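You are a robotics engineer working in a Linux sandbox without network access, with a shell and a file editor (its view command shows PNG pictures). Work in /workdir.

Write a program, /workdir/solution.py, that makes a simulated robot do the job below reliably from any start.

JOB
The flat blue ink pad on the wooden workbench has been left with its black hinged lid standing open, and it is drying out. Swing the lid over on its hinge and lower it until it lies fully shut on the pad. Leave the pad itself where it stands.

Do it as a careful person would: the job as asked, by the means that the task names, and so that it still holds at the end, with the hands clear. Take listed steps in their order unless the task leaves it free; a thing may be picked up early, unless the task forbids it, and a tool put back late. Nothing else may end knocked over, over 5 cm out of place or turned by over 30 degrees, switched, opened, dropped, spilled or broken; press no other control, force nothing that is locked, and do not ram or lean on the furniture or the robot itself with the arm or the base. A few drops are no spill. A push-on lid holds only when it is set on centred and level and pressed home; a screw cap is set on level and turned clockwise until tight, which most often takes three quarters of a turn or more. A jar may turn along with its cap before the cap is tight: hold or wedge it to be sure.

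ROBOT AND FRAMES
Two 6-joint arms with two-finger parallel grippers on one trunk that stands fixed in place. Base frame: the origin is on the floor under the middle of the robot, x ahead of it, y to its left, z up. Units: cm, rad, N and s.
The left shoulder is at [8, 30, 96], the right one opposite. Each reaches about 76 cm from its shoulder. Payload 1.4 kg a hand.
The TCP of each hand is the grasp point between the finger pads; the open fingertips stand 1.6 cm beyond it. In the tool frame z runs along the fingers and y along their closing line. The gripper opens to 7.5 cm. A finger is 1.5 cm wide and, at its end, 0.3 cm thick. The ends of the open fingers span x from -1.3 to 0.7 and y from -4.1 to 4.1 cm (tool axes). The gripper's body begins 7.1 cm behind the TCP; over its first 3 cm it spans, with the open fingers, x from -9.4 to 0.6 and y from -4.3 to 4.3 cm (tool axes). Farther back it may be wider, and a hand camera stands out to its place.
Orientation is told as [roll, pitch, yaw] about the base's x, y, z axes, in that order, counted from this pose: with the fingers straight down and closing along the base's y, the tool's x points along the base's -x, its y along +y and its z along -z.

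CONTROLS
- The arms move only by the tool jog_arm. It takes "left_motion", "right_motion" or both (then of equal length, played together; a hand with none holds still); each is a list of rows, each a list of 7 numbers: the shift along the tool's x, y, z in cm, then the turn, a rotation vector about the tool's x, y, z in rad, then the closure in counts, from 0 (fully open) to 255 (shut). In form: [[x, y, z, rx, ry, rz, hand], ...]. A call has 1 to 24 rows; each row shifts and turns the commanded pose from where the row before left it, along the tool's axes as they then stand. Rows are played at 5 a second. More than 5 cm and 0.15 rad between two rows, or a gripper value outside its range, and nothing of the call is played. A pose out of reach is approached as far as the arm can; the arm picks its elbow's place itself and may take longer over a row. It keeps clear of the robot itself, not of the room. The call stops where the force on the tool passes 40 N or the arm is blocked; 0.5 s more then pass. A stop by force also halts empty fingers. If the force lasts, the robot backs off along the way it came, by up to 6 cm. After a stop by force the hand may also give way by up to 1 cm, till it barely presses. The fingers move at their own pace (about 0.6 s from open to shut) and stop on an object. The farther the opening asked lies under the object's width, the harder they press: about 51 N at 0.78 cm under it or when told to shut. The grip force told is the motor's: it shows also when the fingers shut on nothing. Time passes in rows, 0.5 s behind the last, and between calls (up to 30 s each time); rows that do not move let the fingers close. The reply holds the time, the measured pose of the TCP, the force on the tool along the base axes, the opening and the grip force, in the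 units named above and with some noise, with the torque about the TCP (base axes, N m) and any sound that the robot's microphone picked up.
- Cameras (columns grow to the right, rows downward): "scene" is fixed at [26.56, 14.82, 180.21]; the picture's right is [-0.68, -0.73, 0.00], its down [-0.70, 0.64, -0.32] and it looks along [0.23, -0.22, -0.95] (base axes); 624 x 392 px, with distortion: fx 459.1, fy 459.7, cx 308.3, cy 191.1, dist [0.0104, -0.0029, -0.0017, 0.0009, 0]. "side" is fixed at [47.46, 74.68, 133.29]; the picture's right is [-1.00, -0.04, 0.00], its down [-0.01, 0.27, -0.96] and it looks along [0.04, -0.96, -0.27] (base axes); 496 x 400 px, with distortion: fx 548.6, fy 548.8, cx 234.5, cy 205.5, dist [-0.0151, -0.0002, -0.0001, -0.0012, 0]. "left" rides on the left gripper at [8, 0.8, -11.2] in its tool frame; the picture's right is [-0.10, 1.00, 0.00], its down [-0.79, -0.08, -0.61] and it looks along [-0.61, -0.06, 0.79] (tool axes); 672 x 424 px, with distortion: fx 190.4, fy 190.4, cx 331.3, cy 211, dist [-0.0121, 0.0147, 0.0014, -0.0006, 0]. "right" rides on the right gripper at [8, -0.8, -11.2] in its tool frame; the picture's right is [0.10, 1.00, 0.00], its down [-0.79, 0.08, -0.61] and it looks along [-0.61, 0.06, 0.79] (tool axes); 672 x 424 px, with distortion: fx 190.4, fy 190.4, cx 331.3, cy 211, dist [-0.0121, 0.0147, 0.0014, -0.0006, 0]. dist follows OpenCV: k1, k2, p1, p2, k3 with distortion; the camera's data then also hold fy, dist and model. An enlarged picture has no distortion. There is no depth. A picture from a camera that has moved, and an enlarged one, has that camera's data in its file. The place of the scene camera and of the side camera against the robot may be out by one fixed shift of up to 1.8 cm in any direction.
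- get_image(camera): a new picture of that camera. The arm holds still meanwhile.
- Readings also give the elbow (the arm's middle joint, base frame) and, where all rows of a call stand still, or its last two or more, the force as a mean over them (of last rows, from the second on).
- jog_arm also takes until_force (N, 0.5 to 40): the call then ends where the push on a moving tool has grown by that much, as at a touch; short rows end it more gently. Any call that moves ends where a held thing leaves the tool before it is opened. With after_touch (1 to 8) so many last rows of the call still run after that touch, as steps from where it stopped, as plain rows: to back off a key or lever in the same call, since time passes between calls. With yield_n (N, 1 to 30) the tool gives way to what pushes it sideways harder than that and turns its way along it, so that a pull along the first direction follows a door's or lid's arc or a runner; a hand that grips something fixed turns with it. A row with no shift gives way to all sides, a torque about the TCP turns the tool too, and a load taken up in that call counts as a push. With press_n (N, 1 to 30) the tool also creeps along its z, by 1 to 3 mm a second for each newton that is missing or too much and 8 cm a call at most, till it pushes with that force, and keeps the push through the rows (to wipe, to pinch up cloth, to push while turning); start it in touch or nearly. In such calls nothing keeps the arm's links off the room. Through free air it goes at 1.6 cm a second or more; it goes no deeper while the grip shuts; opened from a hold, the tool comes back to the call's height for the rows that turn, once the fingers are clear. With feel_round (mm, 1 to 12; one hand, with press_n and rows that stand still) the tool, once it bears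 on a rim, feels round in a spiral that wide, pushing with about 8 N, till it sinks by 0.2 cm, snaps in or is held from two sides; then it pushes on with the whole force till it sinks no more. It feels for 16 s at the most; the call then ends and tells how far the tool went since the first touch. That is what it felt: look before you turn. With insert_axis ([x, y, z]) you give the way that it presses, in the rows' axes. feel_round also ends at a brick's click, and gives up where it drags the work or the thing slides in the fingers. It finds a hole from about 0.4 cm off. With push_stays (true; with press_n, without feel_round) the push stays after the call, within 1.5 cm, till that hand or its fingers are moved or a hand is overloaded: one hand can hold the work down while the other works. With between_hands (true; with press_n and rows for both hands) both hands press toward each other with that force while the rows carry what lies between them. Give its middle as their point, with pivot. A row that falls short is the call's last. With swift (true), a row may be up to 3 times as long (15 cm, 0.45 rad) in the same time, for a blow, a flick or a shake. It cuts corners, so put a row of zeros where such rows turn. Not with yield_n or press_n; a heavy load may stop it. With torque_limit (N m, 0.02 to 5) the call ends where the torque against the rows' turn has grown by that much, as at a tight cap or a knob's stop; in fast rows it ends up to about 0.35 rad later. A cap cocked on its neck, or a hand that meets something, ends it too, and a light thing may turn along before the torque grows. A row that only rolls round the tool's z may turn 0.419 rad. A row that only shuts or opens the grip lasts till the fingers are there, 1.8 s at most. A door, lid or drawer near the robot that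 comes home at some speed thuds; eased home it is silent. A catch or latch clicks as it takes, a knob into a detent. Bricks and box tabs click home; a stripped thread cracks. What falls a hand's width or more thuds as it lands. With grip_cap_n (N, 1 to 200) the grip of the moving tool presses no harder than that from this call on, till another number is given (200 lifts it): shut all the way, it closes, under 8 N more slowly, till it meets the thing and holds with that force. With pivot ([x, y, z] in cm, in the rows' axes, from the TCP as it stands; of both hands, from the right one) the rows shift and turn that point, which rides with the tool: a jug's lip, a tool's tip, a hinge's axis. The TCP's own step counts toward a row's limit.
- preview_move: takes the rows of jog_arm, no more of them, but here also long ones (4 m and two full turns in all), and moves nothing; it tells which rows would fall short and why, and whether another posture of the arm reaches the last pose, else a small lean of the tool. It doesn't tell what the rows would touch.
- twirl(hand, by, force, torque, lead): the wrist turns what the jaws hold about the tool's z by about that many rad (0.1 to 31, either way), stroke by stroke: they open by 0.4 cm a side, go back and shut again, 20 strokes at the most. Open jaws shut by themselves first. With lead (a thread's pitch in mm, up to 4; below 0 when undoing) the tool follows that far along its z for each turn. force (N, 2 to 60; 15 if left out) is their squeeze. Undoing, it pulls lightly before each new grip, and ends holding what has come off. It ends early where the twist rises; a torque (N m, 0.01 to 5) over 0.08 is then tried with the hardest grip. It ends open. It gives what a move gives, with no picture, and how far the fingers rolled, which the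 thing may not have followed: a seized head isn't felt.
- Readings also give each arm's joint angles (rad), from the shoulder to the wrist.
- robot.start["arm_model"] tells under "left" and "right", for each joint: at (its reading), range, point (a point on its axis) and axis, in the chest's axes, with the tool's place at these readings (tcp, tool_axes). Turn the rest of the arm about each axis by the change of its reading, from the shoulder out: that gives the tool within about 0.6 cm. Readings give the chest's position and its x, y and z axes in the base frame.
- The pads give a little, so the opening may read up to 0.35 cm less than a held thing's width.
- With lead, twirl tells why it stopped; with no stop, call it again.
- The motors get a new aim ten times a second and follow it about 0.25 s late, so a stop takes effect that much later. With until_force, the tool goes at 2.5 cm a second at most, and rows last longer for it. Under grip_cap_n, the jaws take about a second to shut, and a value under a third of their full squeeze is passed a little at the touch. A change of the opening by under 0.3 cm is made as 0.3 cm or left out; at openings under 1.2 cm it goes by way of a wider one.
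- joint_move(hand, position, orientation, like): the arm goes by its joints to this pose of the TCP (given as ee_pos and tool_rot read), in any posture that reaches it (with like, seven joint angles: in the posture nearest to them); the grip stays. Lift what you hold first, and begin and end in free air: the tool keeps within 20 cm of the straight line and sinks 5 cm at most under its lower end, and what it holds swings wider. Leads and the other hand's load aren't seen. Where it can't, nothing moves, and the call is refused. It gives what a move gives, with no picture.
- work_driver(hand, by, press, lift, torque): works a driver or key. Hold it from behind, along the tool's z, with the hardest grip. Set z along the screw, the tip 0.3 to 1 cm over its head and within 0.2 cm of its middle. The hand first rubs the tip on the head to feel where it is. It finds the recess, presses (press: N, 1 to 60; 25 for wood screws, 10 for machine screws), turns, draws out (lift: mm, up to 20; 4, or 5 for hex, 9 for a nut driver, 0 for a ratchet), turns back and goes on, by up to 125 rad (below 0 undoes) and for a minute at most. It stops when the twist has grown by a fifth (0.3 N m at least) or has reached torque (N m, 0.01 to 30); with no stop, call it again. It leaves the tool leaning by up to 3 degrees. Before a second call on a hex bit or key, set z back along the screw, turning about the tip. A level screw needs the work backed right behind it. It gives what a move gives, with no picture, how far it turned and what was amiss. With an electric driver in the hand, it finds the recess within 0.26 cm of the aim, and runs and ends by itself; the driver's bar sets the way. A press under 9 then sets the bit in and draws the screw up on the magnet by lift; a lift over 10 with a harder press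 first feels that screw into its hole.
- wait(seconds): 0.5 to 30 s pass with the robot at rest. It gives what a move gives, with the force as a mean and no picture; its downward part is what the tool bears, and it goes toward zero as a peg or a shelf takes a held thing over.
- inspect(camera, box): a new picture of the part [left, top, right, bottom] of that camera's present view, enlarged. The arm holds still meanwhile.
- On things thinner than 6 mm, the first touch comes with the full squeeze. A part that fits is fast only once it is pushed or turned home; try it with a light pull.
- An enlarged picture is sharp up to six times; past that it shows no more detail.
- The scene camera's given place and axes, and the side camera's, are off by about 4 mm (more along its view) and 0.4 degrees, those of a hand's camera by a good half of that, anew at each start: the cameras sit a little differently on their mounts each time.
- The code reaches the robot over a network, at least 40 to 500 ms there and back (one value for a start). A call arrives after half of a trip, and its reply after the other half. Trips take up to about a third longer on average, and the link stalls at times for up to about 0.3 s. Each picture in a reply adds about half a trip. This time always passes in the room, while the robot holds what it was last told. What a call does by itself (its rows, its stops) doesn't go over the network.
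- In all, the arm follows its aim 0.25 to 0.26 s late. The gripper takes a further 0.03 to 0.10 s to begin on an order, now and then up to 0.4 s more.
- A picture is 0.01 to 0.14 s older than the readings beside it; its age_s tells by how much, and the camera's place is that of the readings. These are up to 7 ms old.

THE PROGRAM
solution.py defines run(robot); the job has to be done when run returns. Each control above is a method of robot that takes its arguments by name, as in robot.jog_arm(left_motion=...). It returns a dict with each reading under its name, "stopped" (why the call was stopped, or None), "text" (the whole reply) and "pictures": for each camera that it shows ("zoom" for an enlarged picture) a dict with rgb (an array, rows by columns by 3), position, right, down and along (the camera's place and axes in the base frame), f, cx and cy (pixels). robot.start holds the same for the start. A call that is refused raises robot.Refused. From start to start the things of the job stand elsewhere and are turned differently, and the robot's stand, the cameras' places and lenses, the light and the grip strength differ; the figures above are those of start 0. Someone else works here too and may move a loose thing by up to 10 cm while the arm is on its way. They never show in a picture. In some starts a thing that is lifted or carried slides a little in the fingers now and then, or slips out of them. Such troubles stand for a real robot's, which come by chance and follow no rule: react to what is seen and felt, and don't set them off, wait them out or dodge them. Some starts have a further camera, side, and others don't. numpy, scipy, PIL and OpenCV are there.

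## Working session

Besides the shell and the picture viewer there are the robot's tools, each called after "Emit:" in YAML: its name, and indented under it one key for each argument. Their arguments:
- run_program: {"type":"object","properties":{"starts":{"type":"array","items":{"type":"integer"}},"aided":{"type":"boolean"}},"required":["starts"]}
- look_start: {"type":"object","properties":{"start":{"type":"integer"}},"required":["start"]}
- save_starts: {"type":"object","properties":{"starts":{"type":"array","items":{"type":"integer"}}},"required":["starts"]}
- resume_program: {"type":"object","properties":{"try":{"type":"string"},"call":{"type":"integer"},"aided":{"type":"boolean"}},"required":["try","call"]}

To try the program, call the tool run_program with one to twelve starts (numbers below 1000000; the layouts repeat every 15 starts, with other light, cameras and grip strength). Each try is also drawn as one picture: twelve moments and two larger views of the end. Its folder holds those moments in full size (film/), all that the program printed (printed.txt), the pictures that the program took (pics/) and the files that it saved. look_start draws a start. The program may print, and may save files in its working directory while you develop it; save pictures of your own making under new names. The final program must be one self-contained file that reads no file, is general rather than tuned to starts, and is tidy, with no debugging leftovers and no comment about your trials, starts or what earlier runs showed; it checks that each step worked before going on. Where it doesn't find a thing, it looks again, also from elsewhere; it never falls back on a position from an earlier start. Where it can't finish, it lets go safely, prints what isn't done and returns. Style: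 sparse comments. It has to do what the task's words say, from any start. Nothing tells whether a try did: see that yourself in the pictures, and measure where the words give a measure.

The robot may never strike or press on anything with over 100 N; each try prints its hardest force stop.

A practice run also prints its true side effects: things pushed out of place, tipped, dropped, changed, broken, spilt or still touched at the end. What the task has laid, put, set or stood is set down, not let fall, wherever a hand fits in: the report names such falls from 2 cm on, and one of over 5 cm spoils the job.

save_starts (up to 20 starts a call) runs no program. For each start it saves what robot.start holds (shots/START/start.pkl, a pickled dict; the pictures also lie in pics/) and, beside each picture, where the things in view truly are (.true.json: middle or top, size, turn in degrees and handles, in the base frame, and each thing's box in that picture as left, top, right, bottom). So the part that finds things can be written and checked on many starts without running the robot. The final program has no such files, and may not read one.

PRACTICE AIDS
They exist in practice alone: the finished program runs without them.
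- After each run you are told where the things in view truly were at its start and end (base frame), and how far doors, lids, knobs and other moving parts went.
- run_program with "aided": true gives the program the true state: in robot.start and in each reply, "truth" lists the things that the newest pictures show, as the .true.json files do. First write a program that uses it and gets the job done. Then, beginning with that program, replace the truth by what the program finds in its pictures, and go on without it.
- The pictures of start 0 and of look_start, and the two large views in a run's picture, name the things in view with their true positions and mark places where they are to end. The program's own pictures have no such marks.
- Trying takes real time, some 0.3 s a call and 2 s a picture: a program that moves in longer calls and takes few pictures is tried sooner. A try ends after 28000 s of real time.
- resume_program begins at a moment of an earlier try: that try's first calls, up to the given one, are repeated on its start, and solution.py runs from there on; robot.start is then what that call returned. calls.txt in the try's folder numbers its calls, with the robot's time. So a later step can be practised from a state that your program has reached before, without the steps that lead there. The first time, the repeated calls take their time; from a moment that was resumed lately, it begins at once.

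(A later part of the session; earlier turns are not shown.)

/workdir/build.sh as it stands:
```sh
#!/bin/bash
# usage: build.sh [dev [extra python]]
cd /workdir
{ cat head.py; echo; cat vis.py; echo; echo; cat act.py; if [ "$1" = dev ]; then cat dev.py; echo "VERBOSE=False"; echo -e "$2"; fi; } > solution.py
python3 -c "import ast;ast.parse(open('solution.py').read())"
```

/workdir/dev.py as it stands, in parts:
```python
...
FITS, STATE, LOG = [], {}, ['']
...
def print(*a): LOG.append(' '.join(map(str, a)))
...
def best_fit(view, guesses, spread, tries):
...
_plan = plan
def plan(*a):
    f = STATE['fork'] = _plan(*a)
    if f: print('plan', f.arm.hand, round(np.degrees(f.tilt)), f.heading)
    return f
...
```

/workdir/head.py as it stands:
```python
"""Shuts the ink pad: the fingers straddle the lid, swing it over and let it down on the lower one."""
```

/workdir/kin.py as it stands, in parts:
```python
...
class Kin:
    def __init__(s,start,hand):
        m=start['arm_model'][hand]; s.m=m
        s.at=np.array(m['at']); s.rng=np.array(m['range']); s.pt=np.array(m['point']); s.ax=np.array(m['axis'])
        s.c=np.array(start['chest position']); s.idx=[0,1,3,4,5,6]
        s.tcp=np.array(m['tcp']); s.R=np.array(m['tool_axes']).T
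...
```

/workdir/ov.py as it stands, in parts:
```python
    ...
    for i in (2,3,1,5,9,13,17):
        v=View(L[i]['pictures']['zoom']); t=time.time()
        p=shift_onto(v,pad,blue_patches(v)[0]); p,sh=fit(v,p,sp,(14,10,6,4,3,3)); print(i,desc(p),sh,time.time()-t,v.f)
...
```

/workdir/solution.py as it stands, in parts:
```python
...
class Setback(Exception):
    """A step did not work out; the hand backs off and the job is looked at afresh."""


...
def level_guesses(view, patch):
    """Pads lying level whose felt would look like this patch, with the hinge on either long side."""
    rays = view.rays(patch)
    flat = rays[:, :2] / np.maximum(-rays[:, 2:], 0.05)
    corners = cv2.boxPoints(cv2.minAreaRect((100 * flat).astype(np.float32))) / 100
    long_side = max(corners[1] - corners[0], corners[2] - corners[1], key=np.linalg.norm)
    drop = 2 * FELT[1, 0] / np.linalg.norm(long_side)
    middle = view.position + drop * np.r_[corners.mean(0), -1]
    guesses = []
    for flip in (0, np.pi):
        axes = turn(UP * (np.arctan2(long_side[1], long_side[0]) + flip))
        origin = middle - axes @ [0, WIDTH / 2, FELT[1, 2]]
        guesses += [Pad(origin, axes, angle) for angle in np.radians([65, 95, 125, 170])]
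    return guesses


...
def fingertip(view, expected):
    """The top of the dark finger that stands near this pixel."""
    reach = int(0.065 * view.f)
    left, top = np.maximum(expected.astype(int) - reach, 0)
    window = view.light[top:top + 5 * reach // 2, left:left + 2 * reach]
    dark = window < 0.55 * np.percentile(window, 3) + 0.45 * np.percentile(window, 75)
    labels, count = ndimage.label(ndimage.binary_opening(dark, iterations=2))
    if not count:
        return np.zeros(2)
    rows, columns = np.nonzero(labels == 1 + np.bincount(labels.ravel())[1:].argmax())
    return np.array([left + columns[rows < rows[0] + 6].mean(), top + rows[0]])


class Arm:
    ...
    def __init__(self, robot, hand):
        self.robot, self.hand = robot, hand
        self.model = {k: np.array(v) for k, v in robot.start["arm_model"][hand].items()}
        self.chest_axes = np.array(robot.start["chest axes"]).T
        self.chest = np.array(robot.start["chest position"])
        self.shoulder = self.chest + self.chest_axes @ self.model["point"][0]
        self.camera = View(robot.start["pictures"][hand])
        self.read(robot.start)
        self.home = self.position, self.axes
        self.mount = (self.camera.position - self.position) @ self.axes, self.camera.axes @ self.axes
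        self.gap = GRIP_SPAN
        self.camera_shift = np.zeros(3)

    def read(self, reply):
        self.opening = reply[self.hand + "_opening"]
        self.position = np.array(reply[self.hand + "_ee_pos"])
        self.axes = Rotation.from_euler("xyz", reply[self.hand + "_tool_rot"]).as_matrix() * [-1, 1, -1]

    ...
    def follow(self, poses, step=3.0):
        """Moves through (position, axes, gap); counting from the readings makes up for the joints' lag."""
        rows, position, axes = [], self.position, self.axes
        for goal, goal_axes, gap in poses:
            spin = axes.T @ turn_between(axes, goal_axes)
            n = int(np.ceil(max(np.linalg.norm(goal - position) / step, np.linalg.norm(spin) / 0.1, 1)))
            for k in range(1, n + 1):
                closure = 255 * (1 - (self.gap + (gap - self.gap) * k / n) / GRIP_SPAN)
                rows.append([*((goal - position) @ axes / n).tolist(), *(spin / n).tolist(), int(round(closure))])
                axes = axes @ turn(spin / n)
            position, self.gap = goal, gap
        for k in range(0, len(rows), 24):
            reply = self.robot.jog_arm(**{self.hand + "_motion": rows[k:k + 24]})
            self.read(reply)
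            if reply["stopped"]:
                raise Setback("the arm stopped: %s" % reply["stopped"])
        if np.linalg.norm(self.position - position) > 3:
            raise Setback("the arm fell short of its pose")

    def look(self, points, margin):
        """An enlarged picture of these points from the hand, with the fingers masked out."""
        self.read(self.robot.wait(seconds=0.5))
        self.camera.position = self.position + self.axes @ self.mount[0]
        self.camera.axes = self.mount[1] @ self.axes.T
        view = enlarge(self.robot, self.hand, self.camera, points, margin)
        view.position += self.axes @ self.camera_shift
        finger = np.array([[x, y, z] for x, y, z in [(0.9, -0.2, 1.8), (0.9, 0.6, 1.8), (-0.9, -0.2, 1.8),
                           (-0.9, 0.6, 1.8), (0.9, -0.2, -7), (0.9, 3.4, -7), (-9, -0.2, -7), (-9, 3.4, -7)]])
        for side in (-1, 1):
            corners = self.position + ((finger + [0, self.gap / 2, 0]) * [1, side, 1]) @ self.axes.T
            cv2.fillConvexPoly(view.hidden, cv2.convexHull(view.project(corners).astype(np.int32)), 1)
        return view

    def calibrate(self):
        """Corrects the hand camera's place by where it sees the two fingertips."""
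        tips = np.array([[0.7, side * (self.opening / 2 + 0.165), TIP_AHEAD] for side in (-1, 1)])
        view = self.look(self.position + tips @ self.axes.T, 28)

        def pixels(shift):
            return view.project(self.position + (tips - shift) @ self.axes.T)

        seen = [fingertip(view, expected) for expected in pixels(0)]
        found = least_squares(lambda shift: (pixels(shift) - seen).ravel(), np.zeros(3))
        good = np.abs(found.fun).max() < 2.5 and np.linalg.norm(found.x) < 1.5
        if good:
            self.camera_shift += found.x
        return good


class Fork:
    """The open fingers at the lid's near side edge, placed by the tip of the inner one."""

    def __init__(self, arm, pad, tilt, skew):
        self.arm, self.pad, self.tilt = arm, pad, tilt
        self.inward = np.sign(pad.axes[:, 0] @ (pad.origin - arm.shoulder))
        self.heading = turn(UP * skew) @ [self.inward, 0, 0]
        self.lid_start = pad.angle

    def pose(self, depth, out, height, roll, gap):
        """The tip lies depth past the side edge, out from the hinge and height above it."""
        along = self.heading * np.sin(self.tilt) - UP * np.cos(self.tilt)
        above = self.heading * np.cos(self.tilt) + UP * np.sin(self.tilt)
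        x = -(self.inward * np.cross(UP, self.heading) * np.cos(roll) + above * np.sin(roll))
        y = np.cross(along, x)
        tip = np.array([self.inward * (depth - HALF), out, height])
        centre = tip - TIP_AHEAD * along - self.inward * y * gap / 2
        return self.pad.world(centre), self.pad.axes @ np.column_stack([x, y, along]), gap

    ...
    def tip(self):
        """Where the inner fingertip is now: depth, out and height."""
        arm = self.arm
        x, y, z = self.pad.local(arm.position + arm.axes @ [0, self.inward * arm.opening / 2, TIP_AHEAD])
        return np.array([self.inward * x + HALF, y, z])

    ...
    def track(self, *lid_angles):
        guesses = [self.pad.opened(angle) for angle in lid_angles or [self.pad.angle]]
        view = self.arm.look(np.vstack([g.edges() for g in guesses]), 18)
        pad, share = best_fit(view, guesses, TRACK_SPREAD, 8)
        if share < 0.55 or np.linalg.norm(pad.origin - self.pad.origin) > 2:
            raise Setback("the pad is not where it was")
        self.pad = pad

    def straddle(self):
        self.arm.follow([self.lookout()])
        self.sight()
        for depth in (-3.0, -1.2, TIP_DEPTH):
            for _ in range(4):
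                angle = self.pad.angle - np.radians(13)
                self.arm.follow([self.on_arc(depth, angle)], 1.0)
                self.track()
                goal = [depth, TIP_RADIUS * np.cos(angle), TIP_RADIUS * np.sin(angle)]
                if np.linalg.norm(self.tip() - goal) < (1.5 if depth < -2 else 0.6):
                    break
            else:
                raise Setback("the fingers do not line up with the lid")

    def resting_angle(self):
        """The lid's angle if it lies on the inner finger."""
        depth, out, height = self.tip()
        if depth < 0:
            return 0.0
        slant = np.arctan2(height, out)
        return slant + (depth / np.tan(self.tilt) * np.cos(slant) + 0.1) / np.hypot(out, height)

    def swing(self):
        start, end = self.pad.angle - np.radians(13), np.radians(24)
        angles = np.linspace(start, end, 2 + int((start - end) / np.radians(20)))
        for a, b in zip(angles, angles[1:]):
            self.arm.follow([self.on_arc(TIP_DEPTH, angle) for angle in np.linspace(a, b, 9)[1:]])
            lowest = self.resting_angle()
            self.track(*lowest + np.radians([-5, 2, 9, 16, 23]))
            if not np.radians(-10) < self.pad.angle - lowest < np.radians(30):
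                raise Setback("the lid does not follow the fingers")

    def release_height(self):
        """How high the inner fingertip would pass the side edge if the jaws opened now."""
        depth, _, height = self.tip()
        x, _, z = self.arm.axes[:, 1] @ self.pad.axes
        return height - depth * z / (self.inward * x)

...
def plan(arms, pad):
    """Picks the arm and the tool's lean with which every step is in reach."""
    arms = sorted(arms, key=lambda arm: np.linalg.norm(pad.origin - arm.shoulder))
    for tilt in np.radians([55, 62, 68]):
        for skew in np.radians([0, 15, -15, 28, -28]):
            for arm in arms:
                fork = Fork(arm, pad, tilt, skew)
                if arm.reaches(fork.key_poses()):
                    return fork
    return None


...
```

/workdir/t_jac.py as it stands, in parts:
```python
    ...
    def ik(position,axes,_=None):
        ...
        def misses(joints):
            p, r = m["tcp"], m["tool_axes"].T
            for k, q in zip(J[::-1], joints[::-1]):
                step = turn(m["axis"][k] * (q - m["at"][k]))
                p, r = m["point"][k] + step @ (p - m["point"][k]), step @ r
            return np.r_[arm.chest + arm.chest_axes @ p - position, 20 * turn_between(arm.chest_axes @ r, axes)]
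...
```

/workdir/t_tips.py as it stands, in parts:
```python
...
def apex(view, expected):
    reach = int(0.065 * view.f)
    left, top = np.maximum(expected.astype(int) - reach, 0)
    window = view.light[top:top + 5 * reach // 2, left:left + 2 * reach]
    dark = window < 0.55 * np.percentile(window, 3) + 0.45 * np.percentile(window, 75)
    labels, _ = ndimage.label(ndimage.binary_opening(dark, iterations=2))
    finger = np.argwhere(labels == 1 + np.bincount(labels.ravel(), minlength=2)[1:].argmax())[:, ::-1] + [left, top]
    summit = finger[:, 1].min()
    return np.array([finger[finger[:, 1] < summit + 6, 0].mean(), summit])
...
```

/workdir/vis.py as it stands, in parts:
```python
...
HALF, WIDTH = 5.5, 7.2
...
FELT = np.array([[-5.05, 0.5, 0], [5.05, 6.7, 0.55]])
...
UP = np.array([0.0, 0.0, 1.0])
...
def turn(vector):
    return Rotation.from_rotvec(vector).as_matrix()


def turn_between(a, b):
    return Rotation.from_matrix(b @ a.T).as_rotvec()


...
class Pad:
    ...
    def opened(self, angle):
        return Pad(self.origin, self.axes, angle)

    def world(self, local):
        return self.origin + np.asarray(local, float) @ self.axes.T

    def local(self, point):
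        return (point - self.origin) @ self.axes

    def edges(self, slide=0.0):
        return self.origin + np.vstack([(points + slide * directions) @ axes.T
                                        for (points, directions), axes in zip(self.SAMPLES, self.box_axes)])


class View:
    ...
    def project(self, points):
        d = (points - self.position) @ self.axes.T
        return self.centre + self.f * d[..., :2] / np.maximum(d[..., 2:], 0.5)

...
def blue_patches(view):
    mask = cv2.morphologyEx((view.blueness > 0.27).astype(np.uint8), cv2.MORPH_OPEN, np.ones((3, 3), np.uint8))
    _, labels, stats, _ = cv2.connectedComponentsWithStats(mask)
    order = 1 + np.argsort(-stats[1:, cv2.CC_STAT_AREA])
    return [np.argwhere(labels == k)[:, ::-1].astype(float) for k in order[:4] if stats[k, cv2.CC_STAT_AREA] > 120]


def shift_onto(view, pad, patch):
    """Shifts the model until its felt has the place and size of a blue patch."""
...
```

```bash
cd /workdir && cat > act.py <<'E'
GRIP_SPAN, TIP_AHEAD = 7.5, 1.6
TIP_RADIUS, SWING_GAP, RELEASE_HEIGHT = 5.7, 3.0, 0.35
SHUT, LOW, SWING_END, LEAD = np.radians([3, 55, 26, 13])
ATTEMPTS = 5

# How far a fit may stray from its guess: position, turn, lid angle.
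LEVEL_SPREAD = np.array([3, 3, 3, 0.01, 0.01, 0.2, 0.5])
HAND_SPREAD = np.array([3, 3, 3, 0.1, 0.1, 0.1, 0.15])
TRACK_SPREAD = np.array([0.4, 0.4, 0.4, 0.012, 0.012, 0.012, 0.3])


class Setback(Exception):
    """A step did not work out; the hand backs off and the job is looked at afresh."""


def enlarge(robot, camera, whole, points, margin):
    pixels = whole.project(points)
    half = np.maximum(np.ptp(pixels, axis=0) / 2 + margin, whole.size / 12)
    half = np.minimum(max(half / whole.size), 0.5) * whole.size
    middle = np.clip((pixels.min(0) + pixels.max(0)) / 2, half, whole.size - half)
    box = [int(round(v)) for v in (*(middle - half), *(middle + half))]
    return View(robot.inspect(camera=camera, box=box)["pictures"]["zoom"])


def level_guesses(view, patch):
    """Pads lying level whose felt would look like this patch, with the hinge on either long side."""
    rays = view.rays(patch)
    flat = rays[:, :2] / np.maximum(-rays[:, 2:], 0.05)
    corners = cv2.boxPoints(cv2.minAreaRect((100 * flat).astype(np.float32))) / 100
    long_side = max(corners[1] - corners[0], corners[2] - corners[1], key=np.linalg.norm)
    drop = 2 * FELT[1, 0] / np.linalg.norm(long_side)
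    middle = view.position + drop * np.r_[corners.mean(0), -1]
    guesses = []
    for flip in (0, np.pi):
        axes = turn(UP * (np.arctan2(long_side[1], long_side[0]) + flip))
        origin = middle - axes @ [0, WIDTH / 2, FELT[1, 2]]
        guesses += [Pad(origin, axes, angle) for angle in np.radians([65, 95, 125, 170])]
    return guesses


def survey(robot, camera, spread, last_seen):
    """Finds the pad by its blue felt, or, with the lid down, where it was last seen."""
    whole = View(robot.get_image(camera=camera)["pictures"][camera])
    spots = [level_guesses(whole, patch) for patch in blue_patches(whole)]
    spots += [[pad.levelled().opened(angle) for angle in np.radians([0, 15, 35])] for pad in last_seen]
    for guesses in spots:
        view = enlarge(robot, camera, whole, np.vstack([g.edges() for g in guesses]), 6)
        patches = [p for p in blue_patches(view) if len(p) > 2000]
        if patches:
            guesses = guesses + [shift_onto(view, g, patches[0]) for g in level_guesses(view, patches[0])]
        pad, share = best_fit(view, guesses, spread, 6)
        if share > 0.7:
            return pad
    return None


def fingertip(view, expected):
    """The top of the dark finger that stands near this pixel."""
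    reach = int(0.065 * view.f)
    left, top = np.maximum(expected.astype(int) - reach, 0)
    window = view.light[top:top + 5 * reach // 2, left:left + 2 * reach]
    dark = window < 0.55 * np.percentile(window, 3) + 0.45 * np.percentile(window, 75)
    labels, count = ndimage.label(ndimage.binary_opening(dark, iterations=2))
    if not count:
        return np.zeros(2)
    rows, columns = np.nonzero(labels == 1 + np.bincount(labels.ravel())[1:].argmax())
    return np.array([left + columns[rows < rows[0] + 6].mean(), top + rows[0]])


class Arm:
    JOINTS = [0, 1, 3, 4, 5, 6]
    FINGER = np.array([[0.9, -0.2, 1.8], [0.9, 0.6, 1.8], [-0.9, -0.2, 1.8], [-0.9, 0.6, 1.8],
                       [0.9, -0.2, -7], [0.9, 3.4, -7], [-9, -0.2, -7], [-9, 3.4, -7]])

    def __init__(self, robot, hand):
        self.robot, self.hand = robot, hand
        self.model = {k: np.array(v) for k, v in robot.start["arm_model"][hand].items()}
        self.chest_axes = np.array(robot.start["chest axes"]).T
        self.chest = np.array(robot.start["chest position"])
        self.shoulder = self.chest + self.chest_axes @ self.model["point"][0]
        self.read(robot.start)
        self.home = self.position, self.axes
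        self.gap = GRIP_SPAN
        self.camera = View(robot.start["pictures"][hand])
        self.mount = (self.camera.position - self.position) @ self.axes, self.camera.axes @ self.axes
        self.camera_shift = np.zeros(3)

    def read(self, reply):
        self.position = np.array(reply[self.hand + "_ee_pos"])
        self.axes = Rotation.from_euler("xyz", reply[self.hand + "_tool_rot"]).as_matrix() * [-1, 1, -1]
        self.opening = reply[self.hand + "_opening"]

    def reaches(self, poses):
        m = self.model
        low, high = m["range"][self.JOINTS].T + [[0.1], [-0.1]]
        low[2] = 0.45

        def misses(joints, position, axes):
            p, r = m["tcp"], m["tool_axes"].T
            for k, q in zip(self.JOINTS[::-1], joints[::-1]):
                step = turn(m["axis"][k] * (q - m["at"][k]))
                p, r = m["point"][k] + step @ (p - m["point"][k]), step @ r
            return np.r_[self.chest + self.chest_axes @ p - position, 20 * turn_between(self.chest_axes @ r, axes)]

        first = np.clip(m["at"][self.JOINTS], low, high)
        return all(least_squares(misses, first, bounds=(low, high), args=pose[:2], max_nfev=40).cost < 1e-3
                   for pose in poses)

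    def follow(self, poses, step=3.0):
        """Moves through (position, axes, gap); counting from the readings makes up for the joints' lag."""
        rows, position, axes = [], self.position, self.axes
        for goal, goal_axes, gap in poses:
            spin = axes.T @ turn_between(axes, goal_axes)
            n = int(np.ceil(max(np.linalg.norm(goal - position) / step, np.linalg.norm(spin) / 0.1, 1)))
            for k in range(1, n + 1):
                closure = 255 * (1 - (self.gap + (gap - self.gap) * k / n) / GRIP_SPAN)
                rows.append([*((goal - position) @ axes / n).tolist(), *(spin / n).tolist(), int(round(closure))])
                axes = axes @ turn(spin / n)
            position, self.gap = goal, gap
        for k in range(0, len(rows), 24):
            reply = self.robot.jog_arm(**{self.hand + "_motion": rows[k:k + 24]})
            self.read(reply)
            if reply["stopped"]:
                raise Setback("the arm stopped: %s" % reply["stopped"])
        if np.linalg.norm(self.position - position) > 3:
            raise Setback("the arm fell short of its pose")

    def shift(self, vector, step=3.0):
        self.follow([(self.position + vector, self.axes, self.gap)], step)

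    def stand_by(self):
        """Lifts the open hand above the bench's things and holds it back, out of the cameras' way."""
        position, axes = self.home
        if self.position[2] < position[2] + 8:
            self.shift(8 * UP)
        self.follow([(position + [2, 0, 16], turn([0, -0.45, 0]) @ axes, GRIP_SPAN)])

    def look(self, points, margin):
        """An enlarged picture of these points from the hand, with the fingers masked out."""
        self.read(self.robot.wait(seconds=0.5))
        self.camera.position = self.position + self.axes @ self.mount[0]
        self.camera.axes = self.mount[1] @ self.axes.T
        view = enlarge(self.robot, self.hand, self.camera, points, margin)
        view.position += self.axes @ self.camera_shift
        for side in (-1, 1):
            corners = self.position + ((self.FINGER + [0, self.opening / 2, 0]) * [1, side, 1]) @ self.axes.T
            cv2.fillConvexPoly(view.hidden, cv2.convexHull(view.project(corners).astype(np.int32)), 1)
        return view

    def calibrate(self):
        """Corrects the hand camera's place by where it sees the two fingertips."""
        for gap in (GRIP_SPAN, 5.5, 4.0):
            if gap != self.gap:
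                self.follow([(self.position + UP, turn([0, -0.1, 0]) @ self.axes, gap)])
            tips = np.array([[0.7, side * (self.opening / 2 + 0.165), TIP_AHEAD] for side in (-1, 1)])
            view = self.look(self.position + tips @ self.axes.T, 28)

            def pixels(shift):
                return view.project(self.position + (tips - shift) @ self.axes.T)

            seen = [fingertip(view, expected) for expected in pixels(0)]
            found = least_squares(lambda shift: (pixels(shift) - seen).ravel(), np.zeros(3))
            if np.abs(found.fun).max() < 2.5 and np.linalg.norm(found.x) < 1.5:
                self.camera_shift += found.x
                return
        print("The fingertips are not made out; going by the hand camera's given place.")


class Fork:
    """The open fingers at the lid's near side edge, placed by the tip of the inner one."""

    def __init__(self, arm, pad, tilt, skew):
        self.arm, self.pad, self.tilt = arm, pad, tilt
        self.inward = np.sign(pad.axes[:, 0] @ (pad.origin - arm.shoulder))
        self.heading = turn(UP * skew) @ [self.inward, 0, 0]

    def pose(self, depth, out, height, roll):
        """The tip lies depth past the side edge, out from the hinge and height above it."""
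        along = self.heading * np.sin(self.tilt) - UP * np.cos(self.tilt)
        above = self.heading * np.cos(self.tilt) + UP * np.sin(self.tilt)
        x = -(self.inward * np.cross(UP, self.heading) * np.cos(roll) + above * np.sin(roll))
        y = np.cross(along, x)
        tip = np.array([self.inward * (depth - HALF), out, height])
        centre = tip - TIP_AHEAD * along - self.inward * y * SWING_GAP / 2
        return self.pad.world(centre), self.pad.axes @ np.column_stack([x, y, along]), SWING_GAP

    def arc_point(self, angle, depth=None):
        """The depth shrinks on the way down: a finger that advances under the lid would shove the pad."""
        if depth is None:
            depth = np.interp(angle, [SWING_END, 1.2], [1.55, 2.0])
        return np.array([depth, TIP_RADIUS * np.cos(angle), TIP_RADIUS * np.sin(angle)])

    def on_arc(self, angle, depth=None):
        roll = min(angle + np.interp(angle, [SWING_END, 0.9], [-0.07, 0.14]), np.radians(100))
        return self.pose(*self.arc_point(angle, depth), roll)

    def lookout(self):
        return self.pose(-6, 3, 10, np.radians(80))

    def key_poses(self):
        return [self.lookout(), self.on_arc(self.pad.angle - LEAD if self.pad.angle > LOW else 0.1, 2.0),
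                self.on_arc(0.8), self.on_arc(0.3), self.on_arc(SWING_END, -3)]

    def tip(self):
        """Where the inner fingertip is now: depth, out and height."""
        arm = self.arm
        x, y, z = self.pad.local(arm.position + arm.axes @ [0, self.inward * arm.opening / 2, TIP_AHEAD])
        return np.array([self.inward * x + HALF, y, z])

    def resting_angle(self):
        """The lid's angle if it lies on the inner finger."""
        depth, out, height = self.tip()
        slant = np.arctan2(height, out)
        return slant + depth / np.tan(self.tilt) * np.cos(slant) / np.hypot(out, height)

    def release_height(self):
        """How high the inner fingertip would pass the side edge if the jaws opened now."""
        depth, _, height = self.tip()
        x, _, z = self.arm.axes[:, 1] @ self.pad.axes
        return height - depth * z / (self.inward * x)

    def sight(self):
        self.arm.follow([self.lookout()])
        view = self.arm.look(self.pad.edges(), 55)
        guesses = [self.pad] + [shift_onto(view, self.pad, patch) for patch in blue_patches(view)[:2]]
        pad, share = best_fit(view, guesses, HAND_SPREAD, 12)
        if share < 0.7 or np.linalg.norm(pad.origin - self.pad.origin) > 6:
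            raise Setback("the hand camera does not find the pad where it was")
        self.pad = pad

    def track(self, lid_angles):
        guesses = [self.pad.opened(angle) for angle in lid_angles]
        for margin, slack in ((18, 1), (35, 2)):
            view = self.arm.look(np.vstack([g.edges() for g in guesses]), margin)
            pad, share = best_fit(view, guesses, slack * TRACK_SPREAD, 8 * slack)
            if share > 0.55 and np.linalg.norm(pad.origin - self.pad.origin) < 2:
                self.pad = pad
                return
        raise Setback("the pad is not where it was")

    def check_lid(self):
        lowest = self.resting_angle()
        self.track(lowest + np.radians([-5, 2, 9, 16, 23]))
        if not np.radians(-10) < self.pad.angle - lowest < np.radians(30):
            raise Setback("the lid does not follow the fingers")

    def straddle(self):
        for depth, tolerance in ((-3.0, 1.5), (-1.2, 0.6), (None, 0.6)):
            for _ in range(4):
                self.arm.follow([self.on_arc(self.pad.angle - LEAD, depth)], 1.0)
                self.track([self.pad.angle])
                if np.linalg.norm(self.tip() - self.arc_point(self.pad.angle - LEAD, depth)) < tolerance:
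                    break
            else:
                raise Setback("the fingers do not line up with the lid")

    def swing(self):
        start = self.pad.angle - LEAD
        angles = np.linspace(start, SWING_END, 2 + int((start - SWING_END) / np.radians(20)))
        for a, b in zip(angles, angles[1:]):
            self.arm.follow([self.on_arc(angle) for angle in np.linspace(a, b, 9)[1:]])
            self.check_lid()

    def lower(self):
        """Lets the lid down by opening the jaws; the arm only steers the fingertip just clear of the base."""
        arm, check_depths = self.arm, [0.7, 1.1]
        for _ in range(70):
            depth = self.tip()[0]
            miss = RELEASE_HEIGHT - self.release_height()
            if depth < -0.3:
                return
            if check_depths and depth < check_depths[-1]:
                check_depths.pop()
                self.check_lid()
            elif miss > 0.15:
                arm.shift(-min(0.4 * miss, 0.2) * arm.axes[:, 2])
            elif miss < -0.2 or arm.gap > GRIP_SPAN - 0.32:
                arm.shift(-0.15 * UP)
            else:
                arm.follow([(arm.position, arm.axes, arm.gap + 0.32)])
        raise Setback("the finger does not come out from under the lid")

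    def press(self):
        """For a lid that sticks on the way down: a fingertip pushes it home from above."""
        above = self.pad.angle + np.radians(35)
        self.arm.follow([self.on_arc(above, -2.0), self.on_arc(above, 3.0)], 1.0)
        self.track([self.pad.angle])
        for angle in np.linspace(above, 0.11, 2 + int(above / 0.08)):
            self.arm.follow([self.on_arc(angle, 3.0)])
        self.arm.shift(2 * UP, 0.5)

    def shut_lid(self):
        self.arm.stand_by()
        self.arm.calibrate()
        self.sight()
        if self.pad.angle > LOW:
            self.straddle()
            self.swing()
            self.lower()
        elif self.pad.angle > SHUT:
            self.press()

    def withdraw(self):
        if self.tip()[0] > -4:
            self.arm.shift(-6 * self.arm.axes[:, 2], 0.6)
        self.arm.stand_by()


def plan(arms, pad):
    """Picks the arm and the tool's lean with which every step is in reach."""
    arms = sorted(arms, key=lambda arm: np.linalg.norm(pad.origin - arm.shoulder))
    for tilt in np.radians([55, 62, 68]):
        for skew in np.radians([0, 15, -15, 28, -28]):
            for arm in arms:
                fork = Fork(arm, pad, tilt, skew)
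                if arm.reaches(fork.key_poses()):
                    return fork
    return None


def attempt(robot, step):
    try:
        step()
    except (Setback, robot.Refused) as why:
        print("Setback: %s." % why)


def find_pad(robot, arms, last_seen):
    """Looks with the fixed cameras, then raises one hand after the other and looks from there as well."""
    fixed = [(camera, LEVEL_SPREAD) for camera in ("scene", "side") if camera in robot.start["pictures"]]
    for arm in [None] + arms:
        if arm:
            attempt(robot, arm.stand_by)
        for camera, spread in fixed + ([(arm.hand, HAND_SPREAD)] if arm else []):
            pad = survey(robot, camera, spread, last_seen)
            if pad:
                return pad
    return None


def run(robot):
    arms = [Arm(robot, hand) for hand in ("right", "left")]
    pad = find_pad(robot, arms, [])
    for _ in range(ATTEMPTS):
        if pad is None or pad.angle < SHUT:
            break
        fork = plan(arms, pad)
        if fork is None:
            print("Not done: the lid is out of reach and stays open.")
            return
        attempt(robot, fork.shut_lid)
        attempt(robot, fork.withdraw)
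        pad = find_pad(robot, arms, [pad, fork.pad])
    if pad is None:
        print("Not done for sure: the ink pad is not to be found, so its lid may be open.")
    elif pad.angle < SHUT:
        print("Done: the lid lies shut on the pad.")
    else:
        print("Not done: the lid still stands %.0f degrees open." % np.degrees(pad.angle))
E
python3 - <<'E'
s=open('/workdir/vis.py').read()
if 'levelled' not in s:
    s=s.replace('''    def world(self, local):''','''    def levelled(self):
        return Pad(self.origin, turn(UP * np.arctan2(self.axes[1, 0], self.axes[0, 0])), self.angle)

    def world(self, local):''')
open('/workdir/vis.py','w').write(s)
d=open('/workdir/dev.py').read()
d=d.replace("""    f = STATE['fork'] = _plan(*a)""","""    f = STATE['fork'] = _plan(*a)""")
d+='''
_cal = Arm.calibrate
def _c(self): _cal(self); print('cal', self.gap, self.camera_shift)
Arm.calibrate = _c
'''
open('/workdir/dev.py','w').write(d)
E
cat > lg.py <<'E'
import sys,glob,re
# one line per try: shares, lid before the thud, final pad pose, setbacks
for d in sorted(glob.glob(f'runs/{sys.argv[1]}_start*'),key=lambda d:int(d.split('start')[1])):
    L=open(d+'/log.txt').read().split('\n')
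    sh=[re.search(r'sh (\S+)',l).group(1)[1:] for l in L if l.startswith('fit')]
    err=[abs(float(m.group(1))-float(m.group(2))) for l in L if l.startswith('fit') for m in [re.search(r'ang (\S+) true (\S+)',l)] if m.group(2)!='None']
    mv=[l for l in L if 'mv tip' in l]
    lids=[float(re.search(r'lid (\S+)',l).group(1)) for l in mv]
    k=next((i for i,a in enumerate(lids) if a<0.5),None)
    last=re.search(r'tip (\[.*?\]) gap (\S+) rel (\S+)',mv[k-1]).groups() if k else ''
    pad=re.search(r'\(\[.*\)',mv[-1]).group(0) if mv else ''
    odd=[l.strip()[:60] for l in L if l.startswith(('Setback','The f','Not')) or '!!' in l]
    print(d[9:],' '.join(sh),'| err %.1f'%max(err or [0]),'| n',len(mv),'drop',lids[k-1] if k else None,*last,pad,odd,L[-1][:4])
E
./build.sh dev "VERBOSE=True"
```

```text
(no output)
```

Emit:
run_program:
  starts: [0,2,4,6,7,8]
  aided: true

```text
start 0: the program ran to its end; ended at 71 s after 65 calls; force stops 0; side effects: none; picture: runs/010_start0/film.png
truly, at the start (base frame, cm): ink pad lid middle [63.0, -10.7, 94.4], turned to 92.2 degrees (shut 0.0, open 180.0); stock card middle [54.8, 21.0, 90.0], turned -90.0 degrees; boxed bulb middle [57.8, 37.0, 95.7], turned -77.0 degrees; boxed bulb middle [54.8, 48.0, 95.7], turned -90.0 degrees; stock card middle [53.8, 5.0, 90.0], turned -85.0 degrees; right dispatch bench drawer middle [64.5, -15.9, 77.8], slid to 0.0 (shut 0.0, open 41.5); ink pad middle [63.0, -6.4, 90.7], turned -180.0 degrees; boxed bulb middle [56.8, 60.0, 95.7], turned -78.0 degrees; rubber stamp middle [73.8, 20.2, 93.9], turned -90.0 degrees; desk fan speed dial middle [67.3, -52.0, 94.7], turned to 0.0 degrees (shut 0.0, open 120.0); sponge middle [76.8, -23.0, 91.6]; front open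 carton flap middle [75.3, 40.0, 107.8], turned to 135.0 degrees (shut 0.0, open 150.0); desk fan middle [74.3, -52.0, 109.9], turned -90.0 degrees
truly, at the end (base frame, cm): ink pad lid middle [63.0, -6.4, 91.4], turned to -0.0 degrees (shut 0.0, open 180.0); stock card middle [54.8, 21.0, 90.0], turned -90.0 degrees; boxed bulb middle [57.8, 37.0, 95.7], turned -77.0 degrees; boxed bulb middle [54.8, 48.0, 95.7], turned -90.0 degrees; stock card middle [53.8, 5.0, 90.0], turned -85.0 degrees; boxed bulb middle [56.8, 60.0, 95.7], turned -78.0 degrees; ink pad middle [63.0, -6.4, 90.7], turned -180.0 degrees; rubber stamp middle [73.8, 20.2, 93.9], turned -90.0 degrees; desk fan speed dial middle [67.3, -52.0, 94.7], turned to 0.0 degrees (shut 0.0, open 120.0); desk fan vanes middle [70.1, -52.0, 116.5], turned to 0.0 degrees (shut 0.0, open 180.0); sponge middle [76.8, -23.0, 91.6]; right dispatch bench drawer middle [64.5, -15.9, 77.8], slid to 0.0 (shut 0.0, open 41.5); desk fan middle [74.3, -52.0, 109.9], turned -90.0 degrees; front open carton flap middle [75.3, 40.0, 107.8], turned to 135.0 degrees (shut 0.0, open 150.0)
truly, parts that move: ink pad lid turns from 0 (shut) to 180 (open) degrees: 92.2 at the start, -0 to 92.2 on the way, -0 at the end; right dispatch bench drawer slides from 0 (shut) to 415 (open) mm: 0 at the start, 0 to 0 on the way, 0 at the end; desk fan speed dial turns from 0 (shut) to 120 (open) degrees: 0 at the start, 0 to 0 on the way, 0 at the end; front open carton flap turns from 0 (shut) to 150 (open) degrees: 135 at the start, 135 to 135 on the way, 135 at the end; desk fan vanes turns from 0 (shut) to 180 (open) degrees: 0 at the start, 0 to 0 on the way, 0 at the end; right open carton flap turns from 0 (shut) to 150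 (open) degrees: 118 at the start, 118 to 118 on the way, 118 at the end
Done: the lid lies shut on the pad.

start 2: the program ran to its end; ended at 78 s after 66 calls; force stops 0; side effects: none; picture: runs/010_start2/film.png
truly, at the start (base frame, cm): ink pad lid middle [63.0, -15.7, 94.4], turned to 92.2 degrees (shut 0.0, open 180.0); boxed bulb middle [57.8, 32.0, 95.7], turned -77.0 degrees; stock card middle [54.8, 16.0, 90.0], turned -90.0 degrees; boxed bulb middle [54.8, 43.0, 95.7], turned -90.0 degrees; right dispatch bench drawer middle [64.5, -20.9, 77.8], slid to 0.0 (shut 0.0, open 41.5); ink pad middle [63.0, -11.4, 90.7], turned -180.0 degrees; boxed bulb middle [56.8, 55.0, 95.7], turned -78.0 degrees; stock card middle [53.8, 0.0, 90.0], turned -85.0 degrees; sponge middle [76.8, -28.0, 91.6]; rubber stamp middle [73.8, -14.3, 93.9], turned -90.0 degrees; desk fan speed dial middle [67.3, -57.0, 94.7], turned to 0.0 degrees (shut 0.0, open 120.0); front open carton flap middle [75.3, 35.0, 107.8], turned to 135.0 degrees (shut 0.0, open 150.0); left dispatch bench drawer middle [64.5, 64.9, 77.8], slid to 0.0 (shut 0.0, open 41.5)
truly, at the end (base frame, cm): ink pad lid middle [63.1, -11.3, 91.4], turned to -0.0 degrees (shut 0.0, open 180.0); boxed bulb middle [57.8, 32.0, 95.7], turned -77.0 degrees; stock card middle [54.8, 16.0, 90.0], turned -90.0 degrees; boxed bulb middle [54.8, 43.0, 95.7], turned -90.0 degrees; boxed bulb middle [56.8, 55.0, 95.7], turned -78.0 degrees; ink pad middle [63.1, -11.3, 90.7], turned 179.0 degrees; stock card middle [53.8, 0.0, 90.0], turned -85.0 degrees; right dispatch bench drawer middle [64.5, -20.9, 77.8], slid to 0.0 (shut 0.0, open 41.5); sponge middle [76.8, -28.0, 91.6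]; rubber stamp middle [73.8, -14.3, 93.9], turned -90.0 degrees; desk fan speed dial middle [67.3, -57.0, 94.7], turned to 0.0 degrees (shut 0.0, open 120.0); front open carton flap middle [75.3, 35.0, 107.8], turned to 135.0 degrees (shut 0.0, open 150.0); desk fan vanes middle [70.1, -57.0, 116.5], turned to 0.0 degrees (shut 0.0, open 180.0); desk fan middle [74.3, -57.0, 109.9], turned -90.0 degrees; left dispatch bench drawer middle [64.5, 64.9, 77.8], slid to 0.0 (shut 0.0, open 41.5)
truly, parts that move: ink pad lid turns from 0 (shut) to 180 (open) degrees: 92.2 at the start, -0 to 92.2 on the way, -0 at the end; right dispatch bench drawer slides from 0 (shut) to 415 (open) mm: 0 at the start, 0 to 0 on the way, 0 at the end; desk fan speed dial turns from 0 (shut) to 120 (open) degrees: 0 at the start, 0 to 0 on the way, 0 at the end; front open carton flap turns from 0 (shut) to 150 (open) degrees: 135 at the start, 135 to 135 on the way, 135 at the end; left dispatch bench drawer slides from 0 (shut) to 415 (open) mm: 0 at the start, 0 to 0 on the way, 0 at the end; right open carton flap turns from 0 (shut) to 150 (open) degrees: 118 at the start, 118 to 118 on the way, 118 at the end; desk fan vanes turns from 0 (shut) to 180 (open) degrees: 0 at the start, 0 to 0 on the way, 0 at the end
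Done: the lid lies shut on the pad.

start 4: the program ran to its end; ended at 88 s after 71 calls; force stops 0; side effects: none; picture: runs/010_start4/film.png
truly, at the start (base frame, cm): ink pad lid middle [63.0, -10.7, 94.4], turned to 92.2 degrees (shut 0.0, open 180.0); stock card middle [54.8, 21.0, 90.0], turned -90.0 degrees; boxed bulb middle [57.8, 37.0, 95.7], turned -77.0 degrees; boxed bulb middle [54.8, 48.0, 95.7], turned -90.0 degrees; stock card middle [53.8, 5.0, 90.0], turned -85.0 degrees; right dispatch bench drawer middle [64.5, -15.9, 77.8], slid to 0.0 (shut 0.0, open 41.5); rubber stamp middle [62.8, 9.0, 93.9], turned -90.0 degrees; ink pad middle [63.0, -6.4, 90.7], turned -180.0 degrees; boxed bulb middle [56.8, 60.0, 95.7], turned -78.0 degrees; desk fan speed dial middle [67.3, -52.0, 94.7], turned to 0.0 degrees (shut 0.0, open 120.0); sponge middle [76.8, -23.0, 91.6]; front open carton flap middle [75.3, 40.0, 107.8], turned to 135.0 degrees (shut 0.0, open 150.0); desk fan middle [74.3, -52.0, 109.9], turned -90.0 degrees
truly, at the end (base frame, cm): ink pad lid middle [63.0, -6.4, 91.4], turned to -0.0 degrees (shut 0.0, open 180.0); stock card middle [54.8, 21.0, 90.0], turned -90.0 degrees; boxed bulb middle [57.8, 37.0, 95.7], turned -77.0 degrees; boxed bulb middle [54.8, 48.0, 95.7], turned -90.0 degrees; stock card middle [53.8, 5.0, 90.0], turned -85.0 degrees; rubber stamp middle [62.8, 9.0, 93.9], turned -90.0 degrees; ink pad middle [63.0, -6.4, 90.7], turned 180.0 degrees; boxed bulb middle [56.8, 60.0, 95.7], turned -78.0 degrees; desk fan speed dial middle [67.3, -52.0, 94.7], turned to 0.0 degrees (shut 0.0, open 120.0); right dispatch bench drawer middle [64.5, -15.9, 77.8], slid to 0.0 (shut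 0.0, open 41.5); sponge middle [76.8, -23.0, 91.6]; desk fan vanes middle [70.1, -52.0, 116.5], turned to 0.0 degrees (shut 0.0, open 180.0); desk fan middle [74.3, -52.0, 109.9], turned -90.0 degrees; front open carton flap middle [75.3, 40.0, 107.8], turned to 135.0 degrees (shut 0.0, open 150.0)
truly, parts that move: ink pad lid turns from 0 (shut) to 180 (open) degrees: 92.2 at the start, -0 to 92.2 on the way, -0 at the end; right dispatch bench drawer slides from 0 (shut) to 415 (open) mm: 0 at the start, 0 to 0 on the way, 0 at the end; desk fan speed dial turns from 0 (shut) to 120 (open) degrees: 0 at the start, 0 to 0 on the way, 0 at the end; front open carton flap turns from 0 (shut) to 150 (open) degrees: 135 at the start, 135 to 135 on the way, 135 at the end; desk fan vanes turns from 0 (shut) to 180 (open) degrees: 0 at the start, 0 to 0 on the way, 0 at the end; right open carton flap turns from 0 (shut) to 150 (open) degrees: 118 at the start, 118 to 118 on the way, 118 at the end
Done: the lid lies shut on the pad.

start 6: the program ran to its end; ended at 176 s after 122 calls; force stops 0; side effects: none; picture: runs/010_start6/film.png
truly, at the start (base frame, cm): ink pad lid middle [63.0, -10.7, 94.4], turned to 92.2 degrees (shut 0.0, open 180.0); stock card middle [54.8, 21.0, 90.0], turned -90.0 degrees; boxed bulb middle [57.8, 37.0, 95.7], turned -77.0 degrees; boxed bulb middle [54.8, 48.0, 95.7], turned -90.0 degrees; stock card middle [53.8, 5.0, 90.0], turned -85.0 degrees; right dispatch bench drawer middle [64.5, -15.9, 77.8], slid to 0.0 (shut 0.0, open 41.5); ink pad middle [63.0, -6.4, 90.7], turned -180.0 degrees; rubber stamp middle [73.8, 25.3, 93.9], turned -90.0 degrees; boxed bulb middle [56.8, 60.0, 95.7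], turned -78.0 degrees; desk fan speed dial middle [67.3, -52.0, 94.7], turned to 0.0 degrees (shut 0.0, open 120.0); sponge middle [76.8, -23.0, 91.6]; front open carton flap middle [75.3, 40.0, 107.8], turned to 135.0 degrees (shut 0.0, open 150.0); desk fan middle [74.3, -52.0, 109.9], turned -90.0 degrees
truly, at the end (base frame, cm): ink pad lid middle [63.1, -6.3, 91.4], turned to -0.0 degrees (shut 0.0, open 180.0); stock card middle [54.8, 21.0, 90.0], turned -90.0 degrees; boxed bulb middle [57.8, 37.0, 95.7], turned -77.0 degrees; boxed bulb middle [54.8, 48.0, 95.7], turned -90.0 degrees; stock card middle [53.8, 5.0, 90.0], turned -85.0 degrees; rubber stamp middle [73.8, 25.3, 93.9], turned -90.0 degrees; ink pad middle [63.1, -6.3, 90.7], turned 179.0 degrees; desk fan speed dial middle [67.3, -52.0, 94.7], turned to 0.0 degrees (shut 0.0, open 120.0); boxed bulb middle [56.8, 60.0, 95.7], turned -78.0 degrees; right dispatch bench drawer middle [64.5, -15.9, 77.8], slid to 0.0 (shut 0.0, open 41.5); desk fan vanes middle [70.1, -52.0, 116.5], turned to 0.0 degrees (shut 0.0, open 180.0); sponge middle [76.8, -23.0, 91.6]; desk fan middle [74.3, -52.0, 109.9], turned -90.0 degrees; front open carton flap middle [75.3, 40.0, 107.8], turned to 135.0 degrees (shut 0.0, open 150.0)
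truly, parts that move: ink pad lid turns from 0 (shut) to 180 (open) degrees: 92.2 at the start, -0 to 92.2 on the way, -0 at the end; right dispatch bench drawer slides from 0 (shut) to 415 (open) mm: 0 at the start, 0 to 0 on the way, 0 at the end; desk fan speed dial turns from 0 (shut) to 120 (open) degrees: 0 at the start, 0 to 0 on the way, 0 at the end; front open carton flap turns from 0 (shut) to 150 (open) degrees: 135 at the start, 135 to 135 on the way, 135 at the end; right open carton flap turns from 0 (shut) to 150 (open) degrees: 118 at the start, 118 to 118 on the way, 118 at the end; desk fan vanes turns from 0 (shut) to 180 (open) degrees: 0 at the start, 0 to 0 on the way, 0 at the end
Done: the lid lies shut on the pad.

start 7: the program ran to its end; ended at 136 s after 107 calls; force stops 0; side effects: none; picture: runs/010_start7/film.png
truly, at the start (base frame, cm): ink pad lid middle [63.0, -5.7, 94.4], turned to 92.2 degrees (shut 0.0, open 180.0); stock card middle [54.8, 26.0, 90.0], turned -90.0 degrees; boxed bulb middle [57.8, 42.0, 95.7], turned -77.0 degrees; stock card middle [53.8, 10.0, 90.0], turned -85.0 degrees; boxed bulb middle [54.8, 53.0, 95.7], turned -90.0 degrees; desk fan speed dial middle [67.3, -47.0, 94.7], turned to 0.0 degrees (shut 0.0, open 120.0); right dispatch bench drawer middle [64.5, -10.9, 77.8], slid to 0.0 (shut 0.0, open 41.5); rubber stamp middle [68.3, 14.0, 93.9], turned -90.0 degrees; ink pad middle [63.0, -1.4, 90.7], turned -180.0 degrees; sponge middle [76.8, -18.0, 91.6]; boxed bulb middle [56.8, 65.0, 95.7], turned -78.0 degrees; desk fan middle [74.3, -47.0, 109.9], turned -90.0 degrees; front open carton flap middle [75.3, 45.0, 107.8], turned to 135.0 degrees (shut 0.0,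 open 150.0); desk fan vanes middle [70.1, -47.0, 116.5], turned to 0.0 degrees (shut 0.0, open 180.0)
truly, at the end (base frame, cm): ink pad lid middle [63.1, -1.3, 91.4], turned to -0.0 degrees (shut 0.0, open 180.0); stock card middle [54.8, 26.0, 90.0], turned -90.0 degrees; boxed bulb middle [57.8, 42.0, 95.7], turned -77.0 degrees; stock card middle [53.8, 10.0, 90.0], turned -85.0 degrees; boxed bulb middle [54.8, 53.0, 95.7], turned -90.0 degrees; desk fan speed dial middle [67.3, -47.0, 94.7], turned to 0.0 degrees (shut 0.0, open 120.0); rubber stamp middle [68.3, 14.0, 93.9], turned -90.0 degrees; desk fan vanes middle [70.1, -47.0, 116.5], turned to 0.0 degrees (shut 0.0, open 180.0); desk fan middle [74.3, -47.0, 109.9], turned -90.0 degrees; ink pad middle [63.1, -1.3, 90.7], turned 180.0 degrees; sponge middle [76.8, -18.0, 91.6]; boxed bulb middle [56.8, 65.0, 95.7], turned -78.0 degrees; right dispatch bench drawer middle [64.5, -10.9, 77.8], slid to 0.0 (shut 0.0, open 41.5); front open carton flap middle [75.3, 45.0, 107.8], turned to 135.0 degrees (shut 0.0, open 150.0)
truly, parts that move: ink pad lid turns from 0 (shut) to 180 (open) degrees: 92.2 at the start, -0 to 92.2 on the way, -0 at the end; desk fan speed dial turns from 0 (shut) to 120 (open) degrees: 0 at the start, 0 to 0 on the way, 0 at the end; right dispatch bench drawer slides from 0 (shut) to 415 (open) mm: 0 at the start, 0 to 0 on the way, 0 at the end; front open carton flap turns from 0 (shut) to 150 (open) degrees: 135 at the start, 135 to 135 on the way, 135 at the end; desk fan vanes turns from 0 (shut) to 180 (open) degrees: 0 at the start, 0 to 0 on the way, 0 at the end; right open carton flap turns from 0 (shut) to 150 (open) degrees: 118 at the start, 118 to 118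 on the way, 118 at the end
Done: the lid lies shut on the pad.

start 8: the program ran to its end; ended at 77 s after 66 calls; force stops 0; side effects: none; picture: runs/010_start8/film.png
truly, at the start (base frame, cm): ink pad lid middle [68.0, -15.7, 94.4], turned to 92.2 degrees (shut 0.0, open 180.0); boxed bulb middle [62.8, 32.0, 95.7], turned -77.0 degrees; stock card middle [59.8, 16.0, 90.0], turned -90.0 degrees; boxed bulb middle [59.8, 43.0, 95.7], turned -90.0 degrees; right dispatch bench drawer middle [69.5, -20.9, 77.8], slid to 0.0 (shut 0.0, open 41.5); ink pad middle [68.0, -11.4, 90.7], turned -180.0 degrees; boxed bulb middle [61.8, 55.0, 95.7], turned -78.0 degrees; stock card middle [58.8, 0.0, 90.0], turned -85.0 degrees; sponge middle [81.8, -28.0, 91.6]; desk fan speed dial middle [72.3, -57.0, 94.7], turned to 0.0 degrees (shut 0.0, open 120.0); rubber stamp middle [78.8, -9.2, 93.9], turned -90.0 degrees
truly, at the end (base frame, cm): ink pad lid middle [68.0, -11.4, 91.4], turned to -0.0 degrees (shut 0.0, open 180.0); boxed bulb middle [62.8, 32.0, 95.7], turned -77.0 degrees; stock card middle [59.8, 16.0, 90.0], turned -90.0 degrees; boxed bulb middle [59.8, 43.0, 95.7], turned -90.0 degrees; boxed bulb middle [61.8, 55.0, 95.7], turned -78.0 degrees; stock card middle [58.8, 0.0, 90.0], turned -85.0 degrees; ink pad middle [68.0, -11.4, 90.7], turned -180.0 degrees; right dispatch bench drawer middle [69.5, -20.9, 77.8], slid to 0.0 (shut 0.0, open 41.5); desk fan speed dial middle [72.3, -57.0, 94.7], turned to 0.0 degrees (shut 0.0, open 120.0); sponge middle [81.8, -28.0, 91.6]; rubber stamp middle [78.8, -9.2, 93.9], turned -90.0 degrees
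truly, parts that move: ink pad lid turns from 0 (shut) to 180 (open) degrees: 92.2 at the start, -0 to 92.2 on the way, -0 at the end; right dispatch bench drawer slides from 0 (shut) to 415 (open) mm: 0 at the start, 0 to 0 on the way, 0 at the end; desk fan speed dial turns from 0 (shut) to 120 (open) degrees: 0 at the start, 0 to 0 on the way, 0 at the end; desk fan vanes turns from 0 (shut) to 180 (open) degrees: 0 at the start, 0 to 0 on the way, 0 at the end; right open carton flap turns from 0 (shut) to 150 (open) degrees: 118 at the start, 118 to 118 on the way, 118 at the end
Done: the lid lies shut on the pad.
```

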